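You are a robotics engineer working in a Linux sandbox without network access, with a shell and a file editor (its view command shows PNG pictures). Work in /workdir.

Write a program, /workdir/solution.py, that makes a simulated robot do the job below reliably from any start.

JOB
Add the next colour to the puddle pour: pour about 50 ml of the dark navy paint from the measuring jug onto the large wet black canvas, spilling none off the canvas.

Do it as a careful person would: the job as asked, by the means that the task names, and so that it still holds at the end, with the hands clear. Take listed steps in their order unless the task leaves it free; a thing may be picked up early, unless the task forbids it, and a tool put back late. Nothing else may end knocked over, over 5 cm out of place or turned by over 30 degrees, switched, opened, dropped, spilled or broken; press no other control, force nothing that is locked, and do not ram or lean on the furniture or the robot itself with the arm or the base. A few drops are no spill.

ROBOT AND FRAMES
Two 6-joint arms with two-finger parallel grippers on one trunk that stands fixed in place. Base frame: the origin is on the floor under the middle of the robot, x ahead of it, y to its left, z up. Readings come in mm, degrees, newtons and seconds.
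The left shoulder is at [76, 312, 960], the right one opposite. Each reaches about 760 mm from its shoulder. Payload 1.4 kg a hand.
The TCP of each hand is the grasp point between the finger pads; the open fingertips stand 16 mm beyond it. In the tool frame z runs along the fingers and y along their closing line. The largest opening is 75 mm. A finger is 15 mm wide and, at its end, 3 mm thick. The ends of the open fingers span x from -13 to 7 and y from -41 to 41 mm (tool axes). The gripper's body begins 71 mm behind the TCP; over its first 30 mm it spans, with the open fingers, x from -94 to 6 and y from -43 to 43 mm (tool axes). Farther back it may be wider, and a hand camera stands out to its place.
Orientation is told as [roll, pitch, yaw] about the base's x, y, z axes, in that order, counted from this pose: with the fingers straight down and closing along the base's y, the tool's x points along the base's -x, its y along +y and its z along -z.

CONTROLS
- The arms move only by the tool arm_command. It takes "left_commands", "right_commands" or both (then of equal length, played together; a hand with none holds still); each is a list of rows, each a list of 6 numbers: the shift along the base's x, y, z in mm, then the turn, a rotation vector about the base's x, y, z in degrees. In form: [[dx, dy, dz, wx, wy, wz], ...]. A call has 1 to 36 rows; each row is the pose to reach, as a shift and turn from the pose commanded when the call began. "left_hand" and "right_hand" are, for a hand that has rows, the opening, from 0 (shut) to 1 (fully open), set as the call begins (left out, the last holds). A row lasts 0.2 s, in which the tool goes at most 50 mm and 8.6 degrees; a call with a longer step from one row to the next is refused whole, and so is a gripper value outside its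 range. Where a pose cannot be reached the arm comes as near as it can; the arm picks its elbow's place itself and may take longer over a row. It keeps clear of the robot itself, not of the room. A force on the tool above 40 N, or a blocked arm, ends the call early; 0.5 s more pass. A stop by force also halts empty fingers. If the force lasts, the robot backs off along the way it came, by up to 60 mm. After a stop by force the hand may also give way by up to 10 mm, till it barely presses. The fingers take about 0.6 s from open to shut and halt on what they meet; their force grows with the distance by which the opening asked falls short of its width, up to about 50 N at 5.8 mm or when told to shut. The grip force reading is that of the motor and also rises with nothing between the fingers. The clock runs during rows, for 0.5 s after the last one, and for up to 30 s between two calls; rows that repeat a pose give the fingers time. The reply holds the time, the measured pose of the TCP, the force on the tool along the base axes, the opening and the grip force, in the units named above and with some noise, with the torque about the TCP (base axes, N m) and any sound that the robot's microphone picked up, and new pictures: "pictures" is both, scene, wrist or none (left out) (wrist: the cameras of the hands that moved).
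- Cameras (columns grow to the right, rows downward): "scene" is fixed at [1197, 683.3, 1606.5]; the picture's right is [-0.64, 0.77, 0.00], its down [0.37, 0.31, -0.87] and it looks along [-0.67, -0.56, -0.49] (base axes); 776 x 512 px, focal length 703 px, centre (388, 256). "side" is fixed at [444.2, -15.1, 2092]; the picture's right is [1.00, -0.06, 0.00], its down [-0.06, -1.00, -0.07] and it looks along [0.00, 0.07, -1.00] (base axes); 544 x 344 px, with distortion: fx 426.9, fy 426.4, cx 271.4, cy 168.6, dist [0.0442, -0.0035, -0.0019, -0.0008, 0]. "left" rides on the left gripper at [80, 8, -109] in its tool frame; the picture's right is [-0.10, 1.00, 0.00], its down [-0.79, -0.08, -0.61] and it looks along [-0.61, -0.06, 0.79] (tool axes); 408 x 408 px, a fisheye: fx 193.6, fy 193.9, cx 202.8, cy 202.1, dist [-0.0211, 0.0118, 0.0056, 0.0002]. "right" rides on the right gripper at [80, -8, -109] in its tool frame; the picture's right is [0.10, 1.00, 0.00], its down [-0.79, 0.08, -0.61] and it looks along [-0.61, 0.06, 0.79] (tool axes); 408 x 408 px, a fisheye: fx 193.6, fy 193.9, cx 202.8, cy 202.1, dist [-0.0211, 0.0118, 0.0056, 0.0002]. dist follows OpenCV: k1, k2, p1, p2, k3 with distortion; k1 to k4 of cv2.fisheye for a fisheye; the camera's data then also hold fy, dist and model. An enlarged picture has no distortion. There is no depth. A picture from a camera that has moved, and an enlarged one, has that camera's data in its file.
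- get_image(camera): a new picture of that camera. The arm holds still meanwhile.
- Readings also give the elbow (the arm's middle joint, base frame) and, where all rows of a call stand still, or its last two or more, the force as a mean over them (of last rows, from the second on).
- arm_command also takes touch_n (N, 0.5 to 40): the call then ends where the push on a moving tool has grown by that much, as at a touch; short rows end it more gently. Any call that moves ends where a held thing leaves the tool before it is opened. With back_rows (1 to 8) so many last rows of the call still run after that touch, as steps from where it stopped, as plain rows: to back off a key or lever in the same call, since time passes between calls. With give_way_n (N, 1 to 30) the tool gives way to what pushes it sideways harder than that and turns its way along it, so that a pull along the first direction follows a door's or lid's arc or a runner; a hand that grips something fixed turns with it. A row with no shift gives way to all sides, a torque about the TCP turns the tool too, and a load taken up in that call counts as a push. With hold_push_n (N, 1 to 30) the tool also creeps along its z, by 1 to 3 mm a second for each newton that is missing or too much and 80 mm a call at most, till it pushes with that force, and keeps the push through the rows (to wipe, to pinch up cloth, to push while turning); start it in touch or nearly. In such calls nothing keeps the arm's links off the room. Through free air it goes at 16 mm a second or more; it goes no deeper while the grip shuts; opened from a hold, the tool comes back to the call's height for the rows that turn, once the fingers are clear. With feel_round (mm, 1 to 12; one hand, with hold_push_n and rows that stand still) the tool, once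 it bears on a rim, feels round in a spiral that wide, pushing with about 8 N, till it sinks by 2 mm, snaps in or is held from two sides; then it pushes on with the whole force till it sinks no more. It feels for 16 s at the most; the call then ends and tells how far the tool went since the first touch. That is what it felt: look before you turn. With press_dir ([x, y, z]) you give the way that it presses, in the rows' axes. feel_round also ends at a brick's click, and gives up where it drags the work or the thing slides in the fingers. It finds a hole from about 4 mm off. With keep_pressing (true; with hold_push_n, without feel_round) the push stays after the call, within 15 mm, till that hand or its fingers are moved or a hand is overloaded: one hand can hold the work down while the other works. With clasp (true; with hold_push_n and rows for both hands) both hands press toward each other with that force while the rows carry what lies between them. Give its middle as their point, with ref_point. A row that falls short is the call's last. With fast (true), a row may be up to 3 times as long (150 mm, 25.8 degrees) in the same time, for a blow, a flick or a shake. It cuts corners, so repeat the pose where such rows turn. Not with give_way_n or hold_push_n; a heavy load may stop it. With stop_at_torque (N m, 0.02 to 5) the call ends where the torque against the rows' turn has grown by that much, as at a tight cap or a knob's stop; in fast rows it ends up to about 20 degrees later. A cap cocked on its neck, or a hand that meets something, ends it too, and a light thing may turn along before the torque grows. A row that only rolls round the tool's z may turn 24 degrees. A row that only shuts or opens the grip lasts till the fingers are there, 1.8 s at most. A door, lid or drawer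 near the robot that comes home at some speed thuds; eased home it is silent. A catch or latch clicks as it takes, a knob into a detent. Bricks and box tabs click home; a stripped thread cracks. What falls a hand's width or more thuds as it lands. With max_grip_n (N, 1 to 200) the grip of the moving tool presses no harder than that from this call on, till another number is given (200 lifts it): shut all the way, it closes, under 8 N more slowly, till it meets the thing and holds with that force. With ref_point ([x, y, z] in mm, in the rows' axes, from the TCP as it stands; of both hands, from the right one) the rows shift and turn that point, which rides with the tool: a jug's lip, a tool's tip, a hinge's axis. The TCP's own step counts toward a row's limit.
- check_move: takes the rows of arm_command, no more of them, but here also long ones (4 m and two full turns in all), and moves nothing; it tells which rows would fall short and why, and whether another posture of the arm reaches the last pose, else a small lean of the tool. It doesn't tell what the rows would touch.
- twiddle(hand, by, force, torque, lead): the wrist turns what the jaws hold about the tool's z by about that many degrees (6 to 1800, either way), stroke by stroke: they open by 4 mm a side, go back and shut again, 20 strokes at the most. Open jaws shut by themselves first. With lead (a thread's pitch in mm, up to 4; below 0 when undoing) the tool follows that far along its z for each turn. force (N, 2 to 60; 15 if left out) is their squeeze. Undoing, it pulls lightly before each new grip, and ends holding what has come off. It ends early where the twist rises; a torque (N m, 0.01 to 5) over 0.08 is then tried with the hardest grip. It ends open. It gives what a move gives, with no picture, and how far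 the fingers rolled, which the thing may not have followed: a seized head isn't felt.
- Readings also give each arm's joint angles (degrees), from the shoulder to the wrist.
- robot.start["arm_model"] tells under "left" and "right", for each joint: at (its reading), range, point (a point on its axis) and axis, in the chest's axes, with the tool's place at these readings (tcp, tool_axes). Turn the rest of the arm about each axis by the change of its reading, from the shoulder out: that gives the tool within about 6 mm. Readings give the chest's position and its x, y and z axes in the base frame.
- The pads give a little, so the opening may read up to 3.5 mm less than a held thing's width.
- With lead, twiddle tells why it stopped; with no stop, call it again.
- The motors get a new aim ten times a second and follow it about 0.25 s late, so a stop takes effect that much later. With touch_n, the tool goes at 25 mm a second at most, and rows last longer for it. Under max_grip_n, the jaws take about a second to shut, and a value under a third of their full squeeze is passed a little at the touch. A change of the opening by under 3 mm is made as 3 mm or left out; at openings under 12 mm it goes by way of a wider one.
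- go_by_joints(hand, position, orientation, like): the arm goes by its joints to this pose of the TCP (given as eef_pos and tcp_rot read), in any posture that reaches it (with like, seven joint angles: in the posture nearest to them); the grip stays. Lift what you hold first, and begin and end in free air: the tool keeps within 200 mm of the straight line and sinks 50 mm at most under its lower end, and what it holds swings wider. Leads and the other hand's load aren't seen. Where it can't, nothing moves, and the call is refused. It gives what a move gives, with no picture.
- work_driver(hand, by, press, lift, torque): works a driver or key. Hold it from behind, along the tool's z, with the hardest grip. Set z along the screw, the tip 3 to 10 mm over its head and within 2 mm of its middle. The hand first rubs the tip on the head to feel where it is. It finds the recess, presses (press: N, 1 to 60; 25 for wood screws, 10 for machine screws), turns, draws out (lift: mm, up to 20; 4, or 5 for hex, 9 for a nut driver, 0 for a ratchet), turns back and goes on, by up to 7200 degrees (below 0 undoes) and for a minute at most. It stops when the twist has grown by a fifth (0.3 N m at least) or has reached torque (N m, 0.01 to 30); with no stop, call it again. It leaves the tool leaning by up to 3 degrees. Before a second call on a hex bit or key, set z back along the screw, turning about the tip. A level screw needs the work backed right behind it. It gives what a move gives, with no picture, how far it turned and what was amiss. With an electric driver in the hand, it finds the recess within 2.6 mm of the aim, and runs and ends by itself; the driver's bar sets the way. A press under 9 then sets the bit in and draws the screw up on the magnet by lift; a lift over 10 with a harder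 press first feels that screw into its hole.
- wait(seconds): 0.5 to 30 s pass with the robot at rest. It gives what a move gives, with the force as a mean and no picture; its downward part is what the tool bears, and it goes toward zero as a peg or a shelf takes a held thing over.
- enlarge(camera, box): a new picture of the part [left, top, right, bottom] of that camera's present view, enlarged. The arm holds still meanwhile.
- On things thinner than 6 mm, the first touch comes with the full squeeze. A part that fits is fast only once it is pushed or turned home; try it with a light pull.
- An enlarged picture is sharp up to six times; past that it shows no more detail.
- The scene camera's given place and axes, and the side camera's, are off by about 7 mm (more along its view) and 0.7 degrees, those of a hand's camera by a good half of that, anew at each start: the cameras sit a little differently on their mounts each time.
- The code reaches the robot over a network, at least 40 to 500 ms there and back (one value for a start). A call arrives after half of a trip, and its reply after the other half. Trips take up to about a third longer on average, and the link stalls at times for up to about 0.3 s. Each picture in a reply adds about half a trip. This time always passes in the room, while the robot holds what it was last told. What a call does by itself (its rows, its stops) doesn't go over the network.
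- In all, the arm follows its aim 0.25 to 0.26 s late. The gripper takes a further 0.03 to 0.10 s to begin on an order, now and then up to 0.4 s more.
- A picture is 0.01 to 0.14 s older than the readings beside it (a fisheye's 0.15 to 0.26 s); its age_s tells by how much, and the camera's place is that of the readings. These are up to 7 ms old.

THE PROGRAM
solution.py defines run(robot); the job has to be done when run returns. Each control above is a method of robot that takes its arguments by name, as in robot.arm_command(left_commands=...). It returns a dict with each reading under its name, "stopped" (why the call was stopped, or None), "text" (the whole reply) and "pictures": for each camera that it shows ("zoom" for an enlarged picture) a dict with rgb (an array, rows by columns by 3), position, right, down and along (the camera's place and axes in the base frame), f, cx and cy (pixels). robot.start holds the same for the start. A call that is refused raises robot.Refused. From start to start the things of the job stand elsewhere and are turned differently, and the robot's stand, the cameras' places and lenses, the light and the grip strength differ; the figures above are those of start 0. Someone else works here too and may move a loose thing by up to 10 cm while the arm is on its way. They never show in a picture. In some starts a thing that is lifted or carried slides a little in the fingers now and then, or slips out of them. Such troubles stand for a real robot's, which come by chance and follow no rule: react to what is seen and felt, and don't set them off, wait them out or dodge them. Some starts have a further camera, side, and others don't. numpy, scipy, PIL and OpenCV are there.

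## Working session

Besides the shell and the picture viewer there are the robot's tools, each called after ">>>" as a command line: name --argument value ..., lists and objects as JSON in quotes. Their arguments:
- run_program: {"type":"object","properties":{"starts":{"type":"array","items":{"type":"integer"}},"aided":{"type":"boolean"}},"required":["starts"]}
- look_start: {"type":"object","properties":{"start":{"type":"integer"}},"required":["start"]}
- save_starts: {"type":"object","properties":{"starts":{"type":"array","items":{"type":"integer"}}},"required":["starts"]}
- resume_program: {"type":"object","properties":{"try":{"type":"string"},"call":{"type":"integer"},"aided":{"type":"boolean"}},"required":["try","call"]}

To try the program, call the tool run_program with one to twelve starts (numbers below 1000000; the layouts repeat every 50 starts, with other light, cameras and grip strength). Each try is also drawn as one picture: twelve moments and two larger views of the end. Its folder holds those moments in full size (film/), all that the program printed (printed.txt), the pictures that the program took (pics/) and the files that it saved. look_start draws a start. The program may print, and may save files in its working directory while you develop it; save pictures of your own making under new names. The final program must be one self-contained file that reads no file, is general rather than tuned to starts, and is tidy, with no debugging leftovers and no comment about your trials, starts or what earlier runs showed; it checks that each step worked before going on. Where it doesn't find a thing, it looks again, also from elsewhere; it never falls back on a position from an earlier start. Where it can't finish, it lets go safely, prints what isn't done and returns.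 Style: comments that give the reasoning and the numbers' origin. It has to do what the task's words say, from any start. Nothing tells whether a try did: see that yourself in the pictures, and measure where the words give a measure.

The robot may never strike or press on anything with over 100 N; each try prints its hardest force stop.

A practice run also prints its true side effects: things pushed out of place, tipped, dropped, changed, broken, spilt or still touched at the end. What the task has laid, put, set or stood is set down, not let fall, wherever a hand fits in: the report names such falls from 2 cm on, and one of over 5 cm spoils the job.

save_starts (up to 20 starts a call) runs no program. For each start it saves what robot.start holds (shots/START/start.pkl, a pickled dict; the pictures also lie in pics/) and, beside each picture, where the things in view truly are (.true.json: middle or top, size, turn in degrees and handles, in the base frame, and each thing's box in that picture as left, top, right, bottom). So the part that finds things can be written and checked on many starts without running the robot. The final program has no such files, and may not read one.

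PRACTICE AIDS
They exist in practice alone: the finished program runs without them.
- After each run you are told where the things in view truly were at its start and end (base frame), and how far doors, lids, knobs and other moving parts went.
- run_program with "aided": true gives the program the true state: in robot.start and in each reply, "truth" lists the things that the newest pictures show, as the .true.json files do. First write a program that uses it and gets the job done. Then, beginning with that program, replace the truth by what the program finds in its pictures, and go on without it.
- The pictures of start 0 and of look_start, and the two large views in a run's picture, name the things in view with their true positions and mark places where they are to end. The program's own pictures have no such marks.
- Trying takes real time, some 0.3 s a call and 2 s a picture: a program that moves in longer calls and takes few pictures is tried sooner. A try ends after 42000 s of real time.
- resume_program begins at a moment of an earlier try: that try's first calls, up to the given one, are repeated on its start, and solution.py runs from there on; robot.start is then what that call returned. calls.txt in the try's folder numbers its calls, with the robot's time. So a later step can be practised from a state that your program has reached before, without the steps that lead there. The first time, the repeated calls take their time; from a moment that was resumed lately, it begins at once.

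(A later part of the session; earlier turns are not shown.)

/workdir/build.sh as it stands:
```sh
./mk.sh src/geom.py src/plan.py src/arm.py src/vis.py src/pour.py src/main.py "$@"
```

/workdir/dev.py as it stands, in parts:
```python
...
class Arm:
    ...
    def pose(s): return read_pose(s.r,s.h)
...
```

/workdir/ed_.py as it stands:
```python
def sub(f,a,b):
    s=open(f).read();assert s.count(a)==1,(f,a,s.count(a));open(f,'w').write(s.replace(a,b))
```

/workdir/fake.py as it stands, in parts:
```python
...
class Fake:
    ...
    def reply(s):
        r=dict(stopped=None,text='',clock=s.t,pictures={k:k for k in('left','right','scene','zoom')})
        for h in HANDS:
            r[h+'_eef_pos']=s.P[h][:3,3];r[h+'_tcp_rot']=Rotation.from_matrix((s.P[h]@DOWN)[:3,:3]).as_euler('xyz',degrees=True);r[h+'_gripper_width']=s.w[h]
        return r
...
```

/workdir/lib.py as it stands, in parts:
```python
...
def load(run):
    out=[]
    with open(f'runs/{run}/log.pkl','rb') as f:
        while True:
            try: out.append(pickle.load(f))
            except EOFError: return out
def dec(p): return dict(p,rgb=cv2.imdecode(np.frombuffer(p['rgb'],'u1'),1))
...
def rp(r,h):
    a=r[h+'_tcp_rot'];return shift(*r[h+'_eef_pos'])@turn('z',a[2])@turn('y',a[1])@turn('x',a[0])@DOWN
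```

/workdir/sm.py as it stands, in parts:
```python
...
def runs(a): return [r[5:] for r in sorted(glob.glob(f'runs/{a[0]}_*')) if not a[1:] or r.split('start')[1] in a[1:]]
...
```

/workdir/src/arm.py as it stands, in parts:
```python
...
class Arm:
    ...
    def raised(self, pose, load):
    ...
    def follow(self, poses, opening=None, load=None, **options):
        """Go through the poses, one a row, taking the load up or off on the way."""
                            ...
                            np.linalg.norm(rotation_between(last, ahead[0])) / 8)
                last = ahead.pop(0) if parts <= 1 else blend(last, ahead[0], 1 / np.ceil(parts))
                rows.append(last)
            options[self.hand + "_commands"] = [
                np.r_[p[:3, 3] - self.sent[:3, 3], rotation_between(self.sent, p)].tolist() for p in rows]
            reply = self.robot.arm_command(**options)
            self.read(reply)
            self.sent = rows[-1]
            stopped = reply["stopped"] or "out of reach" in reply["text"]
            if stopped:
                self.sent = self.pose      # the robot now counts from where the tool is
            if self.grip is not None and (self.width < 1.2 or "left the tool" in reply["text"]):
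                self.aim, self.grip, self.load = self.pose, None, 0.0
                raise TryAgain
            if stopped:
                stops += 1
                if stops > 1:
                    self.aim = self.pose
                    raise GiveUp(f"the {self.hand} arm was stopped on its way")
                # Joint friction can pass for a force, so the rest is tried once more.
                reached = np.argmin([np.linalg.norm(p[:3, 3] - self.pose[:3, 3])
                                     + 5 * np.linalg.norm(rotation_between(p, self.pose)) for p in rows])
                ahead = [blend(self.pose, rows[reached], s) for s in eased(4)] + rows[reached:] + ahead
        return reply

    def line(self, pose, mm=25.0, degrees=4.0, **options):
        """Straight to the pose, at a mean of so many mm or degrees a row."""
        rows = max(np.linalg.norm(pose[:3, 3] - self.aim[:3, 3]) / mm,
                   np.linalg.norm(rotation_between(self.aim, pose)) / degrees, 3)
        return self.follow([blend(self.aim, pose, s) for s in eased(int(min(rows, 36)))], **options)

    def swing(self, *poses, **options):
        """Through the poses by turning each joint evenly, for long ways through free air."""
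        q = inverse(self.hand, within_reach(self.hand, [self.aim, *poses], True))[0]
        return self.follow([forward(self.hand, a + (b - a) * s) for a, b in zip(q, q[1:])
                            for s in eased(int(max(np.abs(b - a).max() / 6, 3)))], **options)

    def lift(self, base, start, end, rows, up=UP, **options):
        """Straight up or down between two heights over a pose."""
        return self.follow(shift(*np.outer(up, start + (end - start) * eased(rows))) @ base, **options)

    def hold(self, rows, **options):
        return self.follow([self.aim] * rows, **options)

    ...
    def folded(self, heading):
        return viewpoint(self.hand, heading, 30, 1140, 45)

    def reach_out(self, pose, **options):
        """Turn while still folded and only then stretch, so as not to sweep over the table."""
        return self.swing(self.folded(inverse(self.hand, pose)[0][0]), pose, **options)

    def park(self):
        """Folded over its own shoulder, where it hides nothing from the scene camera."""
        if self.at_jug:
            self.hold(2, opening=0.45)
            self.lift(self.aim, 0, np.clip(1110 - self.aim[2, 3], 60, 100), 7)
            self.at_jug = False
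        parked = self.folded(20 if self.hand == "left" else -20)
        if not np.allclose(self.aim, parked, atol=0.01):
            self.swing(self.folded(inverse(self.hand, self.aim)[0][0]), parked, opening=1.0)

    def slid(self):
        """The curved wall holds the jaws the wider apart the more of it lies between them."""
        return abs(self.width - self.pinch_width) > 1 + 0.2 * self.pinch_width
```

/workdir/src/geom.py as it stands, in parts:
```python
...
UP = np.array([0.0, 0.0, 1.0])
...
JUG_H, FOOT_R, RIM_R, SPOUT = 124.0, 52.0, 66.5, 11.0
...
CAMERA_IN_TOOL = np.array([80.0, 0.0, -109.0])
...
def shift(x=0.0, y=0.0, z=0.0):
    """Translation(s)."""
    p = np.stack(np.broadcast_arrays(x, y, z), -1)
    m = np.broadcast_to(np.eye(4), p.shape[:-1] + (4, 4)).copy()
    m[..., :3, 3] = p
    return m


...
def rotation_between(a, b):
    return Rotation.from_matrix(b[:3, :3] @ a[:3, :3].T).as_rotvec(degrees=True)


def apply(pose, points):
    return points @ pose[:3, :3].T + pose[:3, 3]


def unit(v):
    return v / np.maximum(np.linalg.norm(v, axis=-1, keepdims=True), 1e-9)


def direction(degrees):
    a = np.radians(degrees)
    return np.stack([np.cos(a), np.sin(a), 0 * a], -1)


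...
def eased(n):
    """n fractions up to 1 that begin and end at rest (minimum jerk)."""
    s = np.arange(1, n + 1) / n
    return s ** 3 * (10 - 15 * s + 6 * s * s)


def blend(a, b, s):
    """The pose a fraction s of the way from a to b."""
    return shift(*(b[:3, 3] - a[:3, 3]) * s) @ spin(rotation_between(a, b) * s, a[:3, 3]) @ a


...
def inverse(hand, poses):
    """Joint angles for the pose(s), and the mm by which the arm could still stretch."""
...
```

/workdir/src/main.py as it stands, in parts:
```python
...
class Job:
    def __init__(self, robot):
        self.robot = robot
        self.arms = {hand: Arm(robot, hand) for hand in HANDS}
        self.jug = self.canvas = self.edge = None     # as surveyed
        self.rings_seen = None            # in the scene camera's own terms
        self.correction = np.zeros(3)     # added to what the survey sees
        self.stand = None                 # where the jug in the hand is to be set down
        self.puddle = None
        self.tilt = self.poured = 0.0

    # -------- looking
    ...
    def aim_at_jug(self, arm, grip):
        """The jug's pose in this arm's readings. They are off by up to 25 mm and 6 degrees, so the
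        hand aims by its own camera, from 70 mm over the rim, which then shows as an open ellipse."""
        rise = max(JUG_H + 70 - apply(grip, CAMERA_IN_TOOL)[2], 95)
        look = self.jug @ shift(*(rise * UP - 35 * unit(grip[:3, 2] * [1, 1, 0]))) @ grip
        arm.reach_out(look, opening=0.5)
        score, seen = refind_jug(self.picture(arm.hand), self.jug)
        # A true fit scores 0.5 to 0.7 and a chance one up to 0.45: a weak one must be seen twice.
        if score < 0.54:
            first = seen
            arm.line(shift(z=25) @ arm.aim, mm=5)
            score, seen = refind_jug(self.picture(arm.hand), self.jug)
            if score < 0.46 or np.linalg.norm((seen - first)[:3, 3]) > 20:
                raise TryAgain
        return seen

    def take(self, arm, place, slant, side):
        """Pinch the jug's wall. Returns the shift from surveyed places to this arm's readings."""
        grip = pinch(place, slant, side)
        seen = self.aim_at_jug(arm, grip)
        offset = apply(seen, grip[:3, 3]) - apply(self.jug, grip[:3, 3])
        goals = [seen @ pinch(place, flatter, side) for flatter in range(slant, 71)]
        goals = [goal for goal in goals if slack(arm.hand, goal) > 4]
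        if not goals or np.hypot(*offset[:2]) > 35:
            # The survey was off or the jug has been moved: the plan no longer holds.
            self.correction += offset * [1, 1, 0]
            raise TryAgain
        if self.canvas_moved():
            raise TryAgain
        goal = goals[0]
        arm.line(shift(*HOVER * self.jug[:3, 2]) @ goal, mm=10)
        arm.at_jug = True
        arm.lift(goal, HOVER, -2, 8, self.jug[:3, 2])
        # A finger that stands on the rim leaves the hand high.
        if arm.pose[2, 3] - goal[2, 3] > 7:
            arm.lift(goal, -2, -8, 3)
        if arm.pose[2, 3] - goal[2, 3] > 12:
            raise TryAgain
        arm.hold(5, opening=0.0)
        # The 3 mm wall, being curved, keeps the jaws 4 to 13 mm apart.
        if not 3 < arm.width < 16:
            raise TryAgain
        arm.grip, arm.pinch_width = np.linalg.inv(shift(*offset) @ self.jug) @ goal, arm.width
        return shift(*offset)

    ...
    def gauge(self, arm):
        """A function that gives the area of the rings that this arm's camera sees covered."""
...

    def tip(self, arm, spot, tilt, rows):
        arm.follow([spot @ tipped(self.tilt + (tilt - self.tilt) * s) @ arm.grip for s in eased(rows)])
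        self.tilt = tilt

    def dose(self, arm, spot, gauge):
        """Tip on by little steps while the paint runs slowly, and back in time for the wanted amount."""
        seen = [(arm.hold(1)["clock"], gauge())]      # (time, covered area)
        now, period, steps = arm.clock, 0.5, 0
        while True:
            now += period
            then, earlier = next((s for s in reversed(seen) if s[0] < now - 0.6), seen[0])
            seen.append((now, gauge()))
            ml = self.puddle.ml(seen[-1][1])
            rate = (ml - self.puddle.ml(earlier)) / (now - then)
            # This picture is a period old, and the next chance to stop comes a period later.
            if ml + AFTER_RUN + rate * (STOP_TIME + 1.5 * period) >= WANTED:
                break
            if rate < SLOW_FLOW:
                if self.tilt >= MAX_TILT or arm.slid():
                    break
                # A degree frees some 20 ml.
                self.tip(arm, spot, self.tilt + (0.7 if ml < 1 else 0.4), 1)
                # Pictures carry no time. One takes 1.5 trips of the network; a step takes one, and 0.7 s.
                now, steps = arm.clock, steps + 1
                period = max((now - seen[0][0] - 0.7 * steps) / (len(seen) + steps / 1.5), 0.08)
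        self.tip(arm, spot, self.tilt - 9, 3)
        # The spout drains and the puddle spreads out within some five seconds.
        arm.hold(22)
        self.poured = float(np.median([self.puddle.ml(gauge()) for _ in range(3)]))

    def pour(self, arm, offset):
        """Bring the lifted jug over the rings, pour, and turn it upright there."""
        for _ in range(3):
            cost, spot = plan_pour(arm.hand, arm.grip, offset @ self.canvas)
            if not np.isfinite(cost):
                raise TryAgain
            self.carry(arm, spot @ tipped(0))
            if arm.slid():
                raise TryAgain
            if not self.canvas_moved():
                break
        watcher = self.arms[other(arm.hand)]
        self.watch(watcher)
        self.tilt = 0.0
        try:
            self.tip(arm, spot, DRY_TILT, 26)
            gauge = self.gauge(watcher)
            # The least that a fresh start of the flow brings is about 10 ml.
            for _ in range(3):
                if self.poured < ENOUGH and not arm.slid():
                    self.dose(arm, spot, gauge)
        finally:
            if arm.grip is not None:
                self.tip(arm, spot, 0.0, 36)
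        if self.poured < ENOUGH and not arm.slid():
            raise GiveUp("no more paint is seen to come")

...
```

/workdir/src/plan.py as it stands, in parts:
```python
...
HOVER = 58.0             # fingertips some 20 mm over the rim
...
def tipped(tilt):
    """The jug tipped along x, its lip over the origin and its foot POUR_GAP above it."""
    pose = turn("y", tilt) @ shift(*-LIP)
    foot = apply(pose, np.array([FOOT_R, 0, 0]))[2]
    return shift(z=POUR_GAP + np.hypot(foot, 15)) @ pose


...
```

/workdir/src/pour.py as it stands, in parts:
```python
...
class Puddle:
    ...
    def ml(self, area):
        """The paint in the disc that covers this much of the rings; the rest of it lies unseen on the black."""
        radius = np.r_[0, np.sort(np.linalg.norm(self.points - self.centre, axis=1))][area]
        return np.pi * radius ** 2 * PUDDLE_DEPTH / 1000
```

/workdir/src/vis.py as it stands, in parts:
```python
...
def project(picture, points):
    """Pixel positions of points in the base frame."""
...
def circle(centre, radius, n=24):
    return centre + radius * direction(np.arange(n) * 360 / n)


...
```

```bash
cd /workdir && ./build.sh src/devlog.py && python - <<'E'
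from lib import *
L=load('026_start51')
for i in (30,61,62,63):
    e=L[i];P=rp(e['r'],'right');A=e['arms']['right']['aim']
    print(i,'tcp',P[:3,3],'cam',apply(P,CAMERA_IN_TOOL),'z',P[:3,2],'y',P[:3,1],'F',e['r']['right_contact_force'],'rot err',rotation_between(A,P))
print(L[47]['out'][1].round(2),L[55]['out'][1].round(2))
def draw(p,J,s):
    im=cv2.resize(p['rgb'],None,fx=s,fy=s,interpolation=cv2.INTER_CUBIC);im=np.uint8(255*(im/255.)**0.7)
    a=np.linspace(-180,180,91);rad=RIM_R+SPOUT*np.exp(-(a[:,None]/15)**2)
    for pts in (rad*direction(a)+JUG_H*UP,FOOT_R*direction(a),np.linspace([-92,0,42],[-92,0,98],9)):
        for u in project(p,apply(J,pts)): cv2.circle(im,tuple(int(v) for v in (u+.5)*s),1,(0,255,0),-1)
    return im
a=draw(dec(L[54]['r']['pictures']['right']),L[55]['out'][1],1.7)
z=dec(L[46]['r']['pictures']['zoom']);b=draw(z,L[47]['out'][1],a.shape[0]/z['rgb'].shape[0])
cv2.imwrite('v/a.png',np.hstack([a,b[:a.shape[0]]])[...,::-1])
for i,e in enumerate(L):
    if e['name']=='arm_command' and e['stack'][1:3]==['lift','take'] and i>40: print(i,(rp(e['r'],'right')-e['arms']['right']['aim'])[:3,3],end=' ')
E
```

```text
30 tcp [ 508.5 -286.  1009.1] cam [ 394.8 -213.3 1000.8] z [ 0.8 -0.4 -0.5] y [0.5 0.8 0.2] F [0.4, -0.2, 1.6] rot err [-0.9 -0.1 -0.4]
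61 tcp [ 571.5 -254.3 1058. ] cam [ 450.6 -193.8 1061.3] z [ 0.9 -0.  -0.5] y [0.4 0.7 0.6] F [-1.0, -2.0, 1.5] rot err [-0.  -0.5  0.3]
62 tcp [ 585.6 -236.9 1027.7] cam [ 467.4 -171.6 1021.5] z [ 0.9 -0.1 -0.4] y [0.4 0.7 0.6] F [0.5, -2.3, 5.1] rot err [-0.7 -4.7 -2.1]
63 tcp [ 588.  -237.  1027.4] cam [ 469.9 -171.6 1019. ] z [ 0.9 -0.1 -0.4] y [0.3 0.7 0.6] F [0.3, -1.9, 5.2] rot err [-0.5 -5.8 -2.1]
[[  -0.5   -0.9   -0.1  597. ]
 [   0.8   -0.4   -0.5 -148.2]
 [   0.4   -0.3    0.9  929.9]
 [   0.     0.     0.     1. ]] [[  -0.5   -0.9   -0.1  591.8]
 [   0.8   -0.4   -0.5 -120.3]
 [   0.5   -0.3    0.8  949.1]
 [   0.     0.     0.     1. ]]
62 [  9.8 -11.7  28.3] 63 [ 12.2 -10.8  34.3] 92 [  9.8 -10.3  28.9] 93 [ 11.7 -10.6  34.2] 122 [ 8.1 -9.7 29.9] 123 [11.4 -9.1 35.5] 152 [ 10.3 -11.1  28.7] 153 [ 11.7 -10.5  34.4] 182 [ 8.6 -9.9 28.7] 183 [ 10.9 -10.3  33.5] 212 [ 6.7 -3.2 18.2] 213 [ 6.7 -2.8 21.6] 242 [  8.5 -11.1  27.9] 243 [ 10.7 -10.2  34.1] 272 [  8.9 -11.5  29. ] 273 [ 6.8 -4.7 19.2] 303 [  9.8 -11.6  28.3] 304 [ 11.1 -12.2  33. ] 
```

View /workdir/v/a.png

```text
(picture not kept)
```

```bash
cd /workdir && cat ed_.py && python - <<'E'
from ed_ import sub
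sub('src/arm.py','''            stopped = reply["stopped"] or "out of reach" in reply["text"]
            if stopped:
                self.sent = self.pose      # the robot now counts from where the tool is
            if self.grip is not None and (self.width < 1.2 or "left the tool" in reply["text"]):
                self.aim, self.grip, self.load = self.pose, None, 0.0
                raise TryAgain
            if stopped:
''','''            stopped = reply["stopped"] or "out of reach" in reply["text"]
            if stopped:
                self.sent = self.pose      # the robot now counts from where the tool is
            if self.grip is not None and (self.width < 1.2 or "left the tool" in reply["text"]):
                self.aim, self.grip, self.load = self.pose, None, 0.0
                raise TryAgain
            if stopped:
                if self.load:              # since the stop it has sunk by over half its sag
                    self.sent = self.raised(self.pose, 0.6 * self.load)
''')
sub('src/arm.py','''                reached = np.argmin([np.linalg.norm(p[:3, 3] - self.pose[:3, 3])
                                     + 5 * np.linalg.norm(rotation_between(p, self.pose)) for p in rows])
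                ahead = [blend(self.pose, rows[reached], s) for s in eased(4)] + rows[reached:] + ahead''',
'''                reached = np.argmin([np.linalg.norm(p[:3, 3] - self.sent[:3, 3])
                                     + 5 * np.linalg.norm(rotation_between(p, self.sent)) for p in rows])
                ahead = [blend(self.sent, rows[reached], s) for s in eased(4)] + rows[reached:] + ahead''')
sub('src/arm.py','''            self.swing(self.folded(inverse(self.hand, self.aim)[0][0]), parked, opening=1.0)
''','''            self.swing(self.folded(inverse(self.hand, self.aim)[0][0]), parked, opening=1.0)
        # Folded and empty, the tool rests within a few mm of its command; more is left from a stop.
        if np.linalg.norm((self.pose - self.sent)[:3, 3]) > 10:
            self.sent = self.aim = self.pose
''')
sub('src/main.py','''        arm.reach_out(look, opening=0.5)
''','''        arm.reach_out(look, opening=0.8)
''')
sub('src/main.py','''        arm.line(shift(*HOVER * self.jug[:3, 2]) @ goal, mm=10)
        arm.at_jug = True
        arm.lift(goal, HOVER, -2, 8, self.jug[:3, 2])
''','''        # Coming in from behind, the fingertips pass the rim before it curves across their way.
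        back = self.jug[:3, :3] @ (UP - 0.4 * unit(grip[:3, 2] * [1, 1, 0]))
        arm.line(shift(*HOVER * back) @ goal, mm=10)
        arm.at_jug = True
        arm.lift(goal, HOVER, -2, 8, back)
''')
sub('src/main.py','''        self.tilt = self.poured = 0.0
''','''        self.tilt = self.rise = self.poured = 0.0
''')
sub('src/main.py','''    def tip(self, arm, spot, tilt, rows):
        arm.follow([spot @ tipped(self.tilt + (tilt - self.tilt) * s) @ arm.grip for s in eased(rows)])
        self.tilt = tilt
''','''    def tip(self, arm, spot, tilt, rows, rise=0.0):
        poses = [spot @ shift(z=self.rise + (rise - self.rise) * s) @ tipped(self.tilt + (tilt - self.tilt) * s)
                 for s in eased(rows)]
        self.tilt, self.rise = tilt, rise
        arm.follow(poses @ arm.grip)
''')
sub('src/main.py','''        seen = [(arm.hold(1)["clock"], gauge())]      # (time, covered area)
''','''        self.tip(arm, spot, self.tilt, 5)
        seen = [(arm.clock, gauge())]      # (time, covered area)
''')
sub('src/main.py','''            ml = self.puddle.ml(seen[-1][1])
''','''            self.poured = ml = self.puddle.ml(seen[-1][1])
''')
sub('src/main.py','''        self.tip(arm, spot, self.tilt - 9, 3)
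''','''        # As the joints reverse, their friction lets a stretched arm sink by up to 30 mm.
        self.tip(arm, spot, self.tilt - 9, 3, rise=35.0)
''')
sub('src/main.py','''        self.tilt = 0.0
        try:''','''        self.tilt = self.rise = 0.0
        try:''')
E
./build.sh src/devlog.py && timeout 500 python fake.py 1 2>&1 | tail -8 | cut -c1-220
```

```text
def sub(f,a,b):
    s=open(f).read();assert s.count(a)==1,(f,a,s.count(a));open(f,'w').write(s.replace(a,b))
3 picks 2 land 91 edge 111 {} Poured about 47 ml; 
5 picks 2 land 42 edge 70 {'canv': (-1, ['park', 'put', 'hold'])} Poured about 48 ml; 
8 picks 3 land 66 edge 92 {} Poured about 46 ml; 
27 picks 2 land 5 edge 57 {'canv': (0, ['park', 'put', 'hold'])} Poured about 46 ml; 
29 picks 3 land 84 edge 80 {} Poured about 47 ml; 
33 picks 3 land 7 edge 98 {'canv': (-5, ['do', 'unfold', 'line'])} Poured about 47 ml; 
42 picks 2 land 70 edge 88 {} Poured about 47 ml; 
mean picks, land, time [  2.   22.5 163. ] max [  3.   91.2 209.7]
```

>>> run_program --starts '[87,51,55,59,60,61,62,63,64,65,66,67]'

```text
start 87: the program ran to its end; ended at 240 s after 153 calls; force stops 0; side effects: none; picture: runs/028_start87/film.png
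truly, at the start (base frame, mm): measuring jug middle [465.0, -246.0, 962.0], turned -112.0 degrees; large wet canvas middle [751.0, 303.0, 925.0], turned 0.0 degrees; kitchen scale middle [475.0, -450.0, 909.0], turned 92.0 degrees; pouring medium jug middle [435.0, -675.0, 1007.0], turned 90.0 degrees; water spray bottle middle [650.0, -385.0, 1012.0], turned 165.0 degrees; white paint cup middle [492.0, 596.0, 948.0], turned 90.0 degrees; pouring medium pump middle [458.0, -675.0, 1145.0], slid to -0.0 (shut 0.0, open 22.0); water spray bottle trigger middle [680.0, -393.0, 1080.0], turned to -0.0 degrees (shut 0.0, open 20.0)
truly, at the end (base frame, mm): measuring jug middle [472.0, -189.0, 962.0], turned -169.0 degrees; large wet canvas middle [751.0, 303.0, 925.0], turned 0.0 degrees; kitchen scale middle [475.0, -450.0, 909.0], turned 92.0 degrees; pouring medium pump middle [458.0, -675.0, 1145.0], slid to -0.0 (shut 0.0, open 22.0); white paint cup middle [492.0, 596.0, 948.0], turned 90.0 degrees; pouring medium jug middle [435.0, -675.0, 1007.0], turned 90.0 degrees
truly, parts that move: pouring medium pump slides from 0 (shut) to 22 (open) mm: -0 at the start, -0 to -0 on the way, -0 at the end; water spray bottle trigger turns from 0 (shut) to 20 (open) degrees: -0 at the start, -0 to -0 on the way, -0 at the end; kitchen scale tare button slides from 0 (shut) to 2 (open) mm: -0 at the start, -0 to -0 on the way, -0 at the end; torch gas knob turns from 0 (shut) to 90 (open) degrees: 0 at the start, 0 to 0 on the way, 0 at the end; torch igniter button slides from 0 (shut) to 6 (open) mm: -0 at the start, -0 to -0 on the way, -0 at the end; rag box flap turns from 0 (shut) to 88 (open) degrees: 0 at the start, 0 to 0 on the way, 0 at the end
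Poured about 50 ml; the jug stands on the table.

start 51: the program ran to its end; ended at 232 s after 190 calls; force stops 0; side effects: none; picture: runs/028_start51/film.png
truly, at the start (base frame, mm): measuring jug middle [526.0, -253.0, 962.0], turned 111.0 degrees; large wet canvas middle [752.0, 136.0, 925.0], turned 178.0 degrees; kitchen scale middle [525.0, -500.0, 909.0], turned 92.0 degrees; kitchen scale tare button middle [609.0, -442.0, 919.0], slid to -0.0 (shut 0.0, open 2.0); white paint cup middle [542.0, 546.0, 948.0], turned 90.0 degrees; water spray bottle middle [700.0, -435.0, 1012.0], turned 165.0 degrees; magenta paint cup middle [659.0, 566.0, 947.0], turned 90.0 degrees
truly, at the end (base frame, mm): measuring jug middle [624.0, -237.0, 962.0], turned 102.0 degrees; large wet canvas middle [752.0, 136.0, 925.0], turned 178.0 degrees; kitchen scale middle [525.0, -500.0, 909.0], turned 92.0 degrees; white paint cup middle [542.0, 546.0, 948.0], turned 90.0 degrees
truly, parts that move: kitchen scale tare button slides from 0 (shut) to 2 (open) mm: -0 at the start, -0 to -0 on the way, -0 at the end; water spray bottle trigger turns from 0 (shut) to 20 (open) degrees: -0 at the start, -0 to -0 on the way, -0 at the end; pouring medium pump slides from 0 (shut) to 22 (open) mm: -0 at the start, -0 to -0 on the way, -0 at the end; spinner plate turns from 0 (shut) to 360 (open) degrees: -0 at the start, -0 to -0 on the way, -0 at the end
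Poured about 50 ml; the jug stands on the table.

start 55: the program ran to its end; ended at 245 s after 218 calls; force stops 0; side effects: none; picture: runs/028_start55/film.png
truly, at the start (base frame, mm): measuring jug middle [550.0, -143.0, 962.0], turned -13.0 degrees; large wet canvas middle [708.0, 284.0, 925.0], turned -5.0 degrees; kitchen scale middle [525.0, -450.0, 909.0], turned 92.0 degrees; kitchen scale tare button middle [609.0, -392.0, 919.0], slid to -0.0 (shut 0.0, open 2.0); white paint cup middle [542.0, 596.0, 948.0], turned 90.0 degrees; water spray bottle middle [700.0, -385.0, 1012.0], turned 165.0 degrees; pouring medium jug middle [485.0, -675.0, 1007.0], turned 90.0 degrees; magenta paint cup middle [659.0, 616.0, 947.0], turned 90.0 degrees
truly, at the end (base frame, mm): measuring jug middle [531.0, -58.0, 962.0], turned -156.0 degrees; large wet canvas middle [708.0, 284.0, 925.0], turned -5.0 degrees; kitchen scale middle [525.0, -450.0, 909.0], turned 92.0 degrees; pouring medium pump middle [508.0, -675.0, 1145.0], slid to -0.0 (shut 0.0, open 22.0); white paint cup middle [542.0, 596.0, 948.0], turned 90.0 degrees; pouring medium jug middle [485.0, -675.0, 1007.0], turned 90.0 degrees
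truly, parts that move: kitchen scale tare button slides from 0 (shut) to 2 (open) mm: -0 at the start, -0 to -0 on the way, -0 at the end; water spray bottle trigger turns from 0 (shut) to 20 (open) degrees: -0 at the start, -0 to -0 on the way, -0 at the end; pouring medium pump slides from 0 (shut) to 22 (open) mm: -0 at the start, -0 to -0 on the way, -0 at the end; torch gas knob turns from 0 (shut) to 90 (open) degrees: 0 at the start, 0 to 0 on the way, 0 at the end; rag box flap turns from 0 (shut) to 88 (open) degrees: 0 at the start, 0 to 0 on the way, 0 at the end
Poured about 49 ml; the jug stands on the table.

start 59: the program ran to its end; ended at 196 s after 230 calls; force stops 0; side effects: none; picture: runs/028_start59/film.png
truly, at the start (base frame, mm): measuring jug middle [555.0, -205.0, 962.0], turned -17.0 degrees; large wet canvas middle [741.0, 174.0, 925.0], turned -176.0 degrees; kitchen scale middle [575.0, -500.0, 909.0], turned 92.0 degrees; kitchen scale tare button middle [659.0, -442.0, 919.0], slid to -0.0 (shut 0.0, open 2.0); white paint cup middle [592.0, 546.0, 948.0], turned 90.0 degrees; water spray bottle middle [750.0, -435.0, 1012.0], turned 165.0 degrees
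truly, at the end (base frame, mm): measuring jug middle [577.0, -242.0, 962.0], turned 89.0 degrees; large wet canvas middle [741.0, 174.0, 925.0], turned -176.0 degrees; kitchen scale middle [575.0, -500.0, 909.0], turned 92.0 degrees
truly, parts that move: kitchen scale tare button slides from 0 (shut) to 2 (open) mm: -0 at the start, -0 to -0 on the way, -0 at the end; water spray bottle trigger turns from 0 (shut) to 20 (open) degrees: -0 at the start, -0 to -0 on the way, -0 at the end; pouring medium pump slides from 0 (shut) to 22 (open) mm: -0 at the start, -0 to -0 on the way, -0 at the end
Poured about 51 ml; the jug stands on the table.

start 60: the program ran to its end; ended at 227 s after 160 calls; force stops 0; side effects: none; picture: runs/028_start60/film.png
truly, at the start (base frame, mm): measuring jug middle [475.0, -237.0, 962.0], turned -81.0 degrees; large wet canvas middle [700.0, 250.0, 925.0], turned 90.0 degrees; kitchen scale middle [525.0, -450.0, 909.0], turned 92.0 degrees; kitchen scale tare button middle [609.0, -392.0, 919.0], slid to -0.0 (shut 0.0, open 2.0); pouring medium jug middle [485.0, -675.0, 1007.0], turned 90.0 degrees; white paint cup middle [542.0, 596.0, 948.0], turned 90.0 degrees; water spray bottle middle [700.0, -385.0, 1012.0], turned 165.0 degrees
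truly, at the end (base frame, mm): measuring jug middle [505.0, -172.0, 962.0], turned -170.0 degrees; large wet canvas middle [700.0, 250.0, 925.0], turned 90.0 degrees; kitchen scale middle [525.0, -450.0, 909.0], turned 92.0 degrees; pouring medium pump middle [508.0, -675.0, 1145.0], slid to -0.0 (shut 0.0, open 22.0); pouring medium jug middle [485.0, -675.0, 1007.0], turned 90.0 degrees; kitchen scale tare button middle [609.0, -392.0, 919.0], slid to -0.0 (shut 0.0, open 2.0); white paint cup middle [542.0, 596.0, 948.0], turned 90.0 degrees
truly, parts that move: kitchen scale tare button slides from 0 (shut) to 2 (open) mm: -0 at the start, -0 to -0 on the way, -0 at the end; water spray bottle trigger turns from 0 (shut) to 20 (open) degrees: -0 at the start, -0 to -0 on the way, -0 at the end; pouring medium pump slides from 0 (shut) to 22 (open) mm: -0 at the start, -0 to -0 on the way, -0 at the end; torch gas knob turns from 0 (shut) to 90 (open) degrees: 0 at the start, 0 to 0 on the way, 0 at the end
Poured about 48 ml; the jug stands on the table.

start 61: the program ran to its end; ended at 224 s after 169 calls; force stops 0; side effects: none; picture: runs/028_start61/film.png
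truly, at the start (base frame, mm): measuring jug middle [552.0, -246.0, 962.0], turned -108.0 degrees; large wet canvas middle [734.0, 198.0, 925.0], turned 166.0 degrees; kitchen scale middle [525.0, -500.0, 909.0], turned 92.0 degrees; kitchen scale tare button middle [609.0, -442.0, 919.0], slid to -0.0 (shut 0.0, open 2.0); white paint cup middle [542.0, 546.0, 948.0], turned 90.0 degrees; water spray bottle middle [700.0, -435.0, 1012.0], turned 165.0 degrees; magenta paint cup middle [659.0, 566.0, 947.0], turned 90.0 degrees
truly, at the end (base frame, mm): measuring jug middle [532.0, -118.0, 962.0], turned -150.0 degrees; large wet canvas middle [734.0, 198.0, 925.0], turned 166.0 degrees; kitchen scale middle [525.0, -500.0, 909.0], turned 92.0 degrees; white paint cup middle [542.0, 546.0, 948.0], turned 90.0 degrees
truly, parts that move: kitchen scale tare button slides from 0 (shut) to 2 (open) mm: -0 at the start, -0 to -0 on the way, -0 at the end; water spray bottle trigger turns from 0 (shut) to 20 (open) degrees: -0 at the start, -0 to -0 on the way, -0 at the end; torch gas knob turns from 0 (shut) to 90 (open) degrees: 0 at the start, 0 to 0 on the way, 0 at the end
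Poured about 51 ml; the jug stands on the table.

start 62: the program ran to its end; ended at 308 s after 203 calls; force stops 0; side effects: none; picture: runs/028_start62/film.png
truly, at the start (base frame, mm): measuring jug middle [610.0, -217.0, 962.0], turned -85.0 degrees; large wet canvas middle [646.0, 208.0, 925.0], turned -93.0 degrees; kitchen scale middle [525.0, -450.0, 909.0], turned 92.0 degrees; kitchen scale tare button middle [609.0, -392.0, 919.0], slid to -0.0 (shut 0.0, open 2.0); white paint cup middle [542.0, 596.0, 948.0], turned 90.0 degrees; water spray bottle middle [700.0, -385.0, 1012.0], turned 165.0 degrees; pouring medium jug middle [485.0, -675.0, 1007.0], turned 90.0 degrees
truly, at the end (base frame, mm): measuring jug middle [417.0, -186.0, 962.0], turned 168.0 degrees; large wet canvas middle [646.0, 208.0, 925.0], turned -93.0 degrees; kitchen scale middle [525.0, -450.0, 909.0], turned 92.0 degrees; pouring medium pump middle [508.0, -675.0, 1145.0], slid to -0.0 (shut 0.0, open 22.0); pouring medium jug middle [485.0, -675.0, 1007.0], turned 90.0 degrees; white paint cup middle [542.0, 596.0, 948.0], turned 90.0 degrees; kitchen scale tare button middle [609.0, -392.0, 919.0], slid to -0.0 (shut 0.0, open 2.0)
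truly, parts that move: kitchen scale tare button slides from 0 (shut) to 2 (open) mm: -0 at the start, -0 to -0 on the way, -0 at the end; water spray bottle trigger turns from 0 (shut) to 20 (open) degrees: -0 at the start, -0 to -0 on the way, -0 at the end; pouring medium pump slides from 0 (shut) to 22 (open) mm: -0 at the start, -0 to -0 on the way, -0 at the end; spinner plate turns from 0 (shut) to 360 (open) degrees: -0 at the start, -0 to -0 on the way, -0 at the end; torch gas knob turns from 0 (shut) to 90 (open) degrees: 0 at the start, 0 to 0 on the way, 0 at the end
Poured about 55 ml; the jug stands on the table.

start 63: the program ran to its end; ended at 167 s after 205 calls; force stops 0; side effects: none; picture: runs/028_start63/film.png
truly, at the start (base frame, mm): measuring jug middle [511.0, -189.0, 962.0], turned -162.0 degrees; large wet canvas middle [694.0, 198.0, 925.0], turned 170.0 degrees; kitchen scale middle [575.0, -450.0, 909.0], turned 92.0 degrees; kitchen scale tare button middle [659.0, -392.0, 919.0], slid to -0.0 (shut 0.0, open 2.0); white paint cup middle [592.0, 596.0, 948.0], turned 90.0 degrees
truly, at the end (base frame, mm): measuring jug middle [519.0, -186.0, 962.0], turned -161.0 degrees; large wet canvas middle [694.0, 198.0, 925.0], turned 170.0 degrees; kitchen scale middle [575.0, -450.0, 909.0], turned 92.0 degrees
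truly, parts that move: kitchen scale tare button slides from 0 (shut) to 2 (open) mm: -0 at the start, -0 to -0 on the way, -0 at the end; water spray bottle trigger turns from 0 (shut) to 20 (open) degrees: -0 at the start, -0 to -0 on the way, -0 at the end
Poured about 48 ml; the jug stands on the table.

start 64: the program ran to its end; ended at 260 s after 211 calls; force stops 0; side effects: none; picture: runs/028_start64/film.png
truly, at the start (base frame, mm): measuring jug middle [513.0, -168.0, 962.0], turned -5.0 degrees; large wet canvas middle [691.0, 292.0, 925.0], turned 164.0 degrees; kitchen scale middle [575.0, -400.0, 909.0], turned 92.0 degrees; kitchen scale tare button middle [659.0, -342.0, 919.0], slid to -0.0 (shut 0.0, open 2.0); water spray bottle middle [750.0, -335.0, 1012.0], turned 165.0 degrees; pouring medium jug middle [535.0, -625.0, 1007.0], turned 90.0 degrees; white paint cup middle [592.0, 646.0, 948.0], turned 90.0 degrees; water spray bottle trigger middle [780.0, -343.0, 1080.0], turned to -0.0 degrees (shut 0.0, open 20.0); pouring medium pump middle [558.0, -625.0, 1145.0], slid to -0.0 (shut 0.0, open 22.0)
truly, at the end (base frame, mm): measuring jug middle [574.0, -23.0, 962.0], turned -168.0 degrees; large wet canvas middle [691.0, 292.0, 925.0], turned 164.0 degrees; kitchen scale middle [575.0, -400.0, 909.0], turned 92.0 degrees; pouring medium pump middle [558.0, -625.0, 1145.0], slid to -0.0 (shut 0.0, open 22.0); pouring medium jug middle [535.0, -625.0, 1007.0], turned 90.0 degrees
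truly, parts that move: kitchen scale tare button slides from 0 (shut) to 2 (open) mm: -0 at the start, -0 to -0 on the way, -0 at the end; water spray bottle trigger turns from 0 (shut) to 20 (open) degrees: -0 at the start, -0 to -0 on the way, -0 at the end; pouring medium pump slides from 0 (shut) to 22 (open) mm: -0 at the start, -0 to -0 on the way, -0 at the end; torch gas knob turns from 0 (shut) to 90 (open) degrees: 0 at the start, 0 to 0 on the way, 0 at the end
Poured about 49 ml; the jug stands on the table.

start 65: the program ran to its end; ended at 229 s after 148 calls; force stops 0; side effects: none; picture: runs/028_start65/film.png
truly, at the start (base frame, mm): measuring jug middle [677.0, -178.0, 962.0], turned -70.0 degrees; large wet canvas middle [602.0, 241.0, 925.0], turned -90.0 degrees; kitchen scale middle [525.0, -400.0, 909.0], turned 92.0 degrees; kitchen scale tare button middle [609.0, -342.0, 919.0], slid to -0.0 (shut 0.0, open 2.0); white paint cup middle [542.0, 646.0, 948.0], turned 90.0 degrees; pouring medium jug middle [485.0, -625.0, 1007.0], turned 90.0 degrees; water spray bottle middle [700.0, -335.0, 1012.0], turned 165.0 degrees
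truly, at the end (base frame, mm): measuring jug middle [503.0, -183.0, 962.0], turned -167.0 degrees; large wet canvas middle [602.0, 241.0, 925.0], turned -90.0 degrees; kitchen scale middle [525.0, -400.0, 909.0], turned 92.0 degrees; pouring medium pump middle [508.0, -625.0, 1145.0], slid to -0.0 (shut 0.0, open 22.0); pouring medium jug middle [485.0, -625.0, 1007.0], turned 90.0 degrees
truly, parts that move: kitchen scale tare button slides from 0 (shut) to 2 (open) mm: -0 at the start, -0 to -0 on the way, -0 at the end; pouring medium pump slides from 0 (shut) to 22 (open) mm: -0 at the start, -0 to -0 on the way, -0 at the end; water spray bottle trigger turns from 0 (shut) to 20 (open) degrees: -0 at the start, -0 to -0 on the way, -0 at the end; spinner plate turns from 0 (shut) to 360 (open) degrees: -0 at the start, -0 to -0 on the way, -0 at the end
Poured about 46 ml; the jug stands on the table.

start 66: the program ran to its end; ended at 228 s after 155 calls; force stops 0; side effects: none; picture: runs/028_start66/film.png
truly, at the start (base frame, mm): measuring jug middle [588.0, -254.0, 962.0], turned -135.0 degrees; large wet canvas middle [619.0, 181.0, 925.0], turned 174.0 degrees; kitchen scale middle [425.0, -500.0, 909.0], turned 92.0 degrees; white paint cup middle [442.0, 546.0, 948.0], turned 90.0 degrees; pouring medium jug middle [385.0, -725.0, 1007.0], turned 90.0 degrees; pouring medium pump middle [408.0, -725.0, 1145.0], slid to -0.0 (shut 0.0, open 22.0); water spray bottle middle [600.0, -435.0, 1012.0], turned 165.0 degrees; magenta paint cup middle [559.0, 566.0, 947.0], turned 90.0 degrees; magenta-dipped stirring stick middle [564.0, 583.0, 971.0], turned 75.0 degrees; water spray bottle trigger middle [630.0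, -443.0, 1080.0], turned to -0.0 degrees (shut 0.0, open 20.0); copper-dipped stirring stick middle [625.0, 533.0, 901.0], turned -174.0 degrees
truly, at the end (base frame, mm): measuring jug middle [628.0, -251.0, 962.0], turned 134.0 degrees; large wet canvas middle [619.0, 181.0, 925.0], turned 174.0 degrees; kitchen scale middle [425.0, -500.0, 909.0], turned 92.0 degrees; white paint cup middle [442.0, 546.0, 948.0], turned 90.0 degrees; water spray bottle middle [600.0, -435.0, 1012.0], turned 165.0 degrees; pouring medium pump middle [408.0, -725.0, 1145.0], slid to -0.0 (shut 0.0, open 22.0); pouring medium jug middle [385.0, -725.0, 1007.0], turned 90.0 degrees; water spray bottle trigger middle [630.0, -443.0, 1080.0], turned to -0.0 degrees (shut 0.0, open 20.0)
truly, parts that move: pouring medium pump slides from 0 (shut) to 22 (open) mm: -0 at the start, -0 to -0 on the way, -0 at the end; water spray bottle trigger turns from 0 (shut) to 20 (open) degrees: -0 at the start, -0 to -0 on the way, -0 at the end; spinner plate turns from 0 (shut) to 360 (open) degrees: -0 at the start, -0 to -0 on the way, -0 at the end; kitchen scale tare button slides from 0 (shut) to 2 (open) mm: -0 at the start, -0 to -0 on the way, -0 at the end
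Poured about 49 ml; the jug stands on the table.

start 67: the program ran to its end; ended at 205 s after 230 calls; force stops 0; side effects: none; picture: runs/028_start67/film.png
truly, at the start (base frame, mm): measuring jug middle [647.0, -193.0, 962.0], turned 96.0 degrees; large wet canvas middle [685.0, 237.0, 925.0], turned 5.0 degrees; kitchen scale middle [475.0, -450.0, 909.0], turned 92.0 degrees; kitchen scale tare button middle [559.0, -392.0, 919.0], slid to -0.0 (shut 0.0, open 2.0); white paint cup middle [492.0, 596.0, 948.0], turned 90.0 degrees; water spray bottle middle [650.0, -385.0, 1012.0], turned 165.0 degrees; magenta paint cup middle [609.0, 616.0, 947.0], turned 90.0 degrees; magenta-dipped stirring stick middle [614.0, 633.0, 971.0], turned 75.0 degrees
truly, at the end (base frame, mm): measuring jug middle [531.0, -142.0, 962.0], turned 171.0 degrees; large wet canvas middle [685.0, 237.0, 925.0], turned 5.0 degrees; kitchen scale middle [475.0, -450.0, 909.0], turned 92.0 degrees; pouring medium pump middle [458.0, -675.0, 1145.0], slid to -0.0 (shut 0.0, open 22.0); kitchen scale tare button middle [559.0, -392.0, 919.0], slid to -0.0 (shut 0.0, open 2.0); white paint cup middle [492.0, 596.0, 948.0], turned 90.0 degrees; pouring medium jug middle [435.0, -675.0, 1007.0], turned 90.0 degrees
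truly, parts that move: kitchen scale tare button slides from 0 (shut) to 2 (open) mm: -0 at the start, -0 to -0 on the way, -0 at the end; water spray bottle trigger turns from 0 (shut) to 20 (open) degrees: -0 at the start, -0 to -0 on the way, -0 at the end; pouring medium pump slides from 0 (shut) to 22 (open) mm: -0 at the start, -0 to -0 on the way, -0 at the end; spinner plate turns from 0 (shut) to 360 (open) degrees: -0 at the start, -0 to -0 on the way, -0 at the end; torch gas knob turns from 0 (shut) to 90 (open) degrees: 0 at the start, 0 to 0 on the way, 0 at the end; rag box flap turns from 0 (shut) to 88 (open) degrees: 0 at the start, 0 to 0 on the way, 0 at the end
Poured about 49 ml; the jug stands on the table.
```

```bash
cd /workdir
cat > sq.py <<'E'
# one line per run: grips, widths, drops
from sm import *
for run in runs(sys.argv[1:]):
    L=load(run);o=[]
    for i,e in enumerate(L):
        f=e.get('fn')
        if f=='plan_step': s=e['out'];o.append(f"| [{i}]{s[0][0]}{int(s[1][0])}/{s[1][1]}{'P' if s[2] else ''}")
        if f=='dose': o.append('D')
        if e['name']=='arm_command':
            h='left' if 'left_commands' in e['kw'] else 'right';r=e['r'];st=e['stack']
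            if r['stopped']: o.append(f"!{st[1]}:"+r['stopped'][15:17]+('DROP' if 'left the' in r['stopped'] else r['stopped'][28:60]))
            elif e['kw'].get(h+'_hand')==0 or 'carry' in st: o.append(('c' if 'carry' in st else 'w')+'%.1f'%r[h+'_gripper_width'])
    print(run[9:],*o)
E
python sq.py 028; cat ld.py | head -30; python ld.py 028
```

```text
51 | [20]r128/58P w8.5 !lift:10DROP | [43]r128/63P w7.0 c4.2 c2.6 | [71]r128/63P w9.8 c7.4 D c7.3
55 | [20]r231/63 w12.4 c10.6 c10.6 | [48]l67/45 w5.0 c5.0 | [75]l128/58P w6.2 c6.2 D c6.2
59 | [20]r280/58 w8.8 c8.5 | [47]r128/63P w11.2 c11.2 D c11.2
60 | [22]r130/45 w6.8 c6.5 | [49]l128/58P w12.1 c12.1 D c8.7
61 | [20]r109/45 w4.9 c4.2 | [47]l128/52P w8.4 c8.0 D c4.9
62 | [26]r130/45 w6.5 c6.5 | [53]l128/52P w5.6 c5.6 D c5.6 | [285]r116/45 w5.9 c5.9
63 | [20]l128/63P w11.4 c11.4 D c11.1
64 | [20]r287/52 w9.1 c9.1 | [47]r123/52 w9.2 c9.2 | [74]l128/52P w8.4 c8.4 D c8.1
65 | [20]r144/58 w11.2 c11.2 | [47]l128/58P w10.6 c10.6 D c9.3
66 | [20]r67/45 w6.2 c5.8 | [47]r128/52P w5.3 !lift:10DROP | [70]r128/52P w5.5 c4.8 D c4.4
67 | [20]r144/52 w7.2 c7.2 | [47]l128/63P w10.8 c10.0 D c10.0
87 | [20]r123/45 w7.8 c7.7 | [47]l128/63P w9.3 c9.0 D c8.5
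from sm import *
for r in runs(sys.argv[1:]):
    L=load(r);C=true_canvas(tr(L[0],'large wet canvas'));R=rings_of(C);t=None;d=None
    for i,e in enumerate(L):
        if e.get('fn')=='plan_step': step=e['out']
        if e.get('fn')=='find_jug' and e['out'][0]>.6: sj=e['out'][1];tj=true_jug(t)
        if e.get('fn')=='refind_jug' and L[i-1]['tag']=='': seen=e['out'][1]
        if e.get('fn')=='dose': d=e;keep=sj,tj,seen
        if e['name']=='note': continue
        t=tr(e) or t
        if d and e['name']=='arm_command' and 'dose' in e['stack'] and len(e['kw'][step[0]+'_commands'])in(3,4):
            h=step[0];a=e['arms'][h];w=inward(h,R);M=np.array([w,np.cross(UP,w)]);f=lambda v:(M@v).round().astype(int)
            # true lip from the box centre, tilt taken along the spout
            ry=bearing((a['pose']@np.linalg.inv(a['grip']))[:3,0]);T=shift(*pt['centre'])@turn('z',pt['yaw'])@turn('y',pt['tilt'])@shift(14.5,0,-62)
            lipr=apply(a['pose']@np.linalg.inv(a['grip']),LIP);sj,tj,seen=keep
            print(r,h[0],'(short,side) true',f(apply(T,LIP)-R),'planned spot',f(d['spot'][:3,3]-R),'read lip',f(lipr-R),'| rings err',f(rings_of(d['canvas'])-R),'scene jug err',f((sj-tj)[:3,3]),'hand err',f(apply(seen,100*UP)-apply(tj,100*UP)),'grip',grip_par(a['grip']),'yaw %d/%d'%(ry,pt['yaw']),'st %d'%inverse(h,a['pose'])[1],'gap %d'%(apply(T,np.array([52,0,0.]))[2]-950),'dist %d'%np.hypot(*(R-BASE[h])[:2]))
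            break
        pt=tTraceback (most recent call last):
  File "/workdir/ld.py", line 3, in <module>
    L=load(r);C=true_canvas(tr(L[0],'large wet canvas'));R=rings_of(C);t=None;d=None
                ~~~~~~~~~~~^^^^^^^^^^^^^^^^^^^^^^^^^^^^^
  File "/workdir/lib.py", line 9, in true_canvas
    def true_canvas(t): return shift(*t['centre'][:2],t['centre'][2]+25)@turn('z',t['yaw'])
                                      ~^^^^^^^^^^
TypeError: 'NoneType' object is not subscriptable
```

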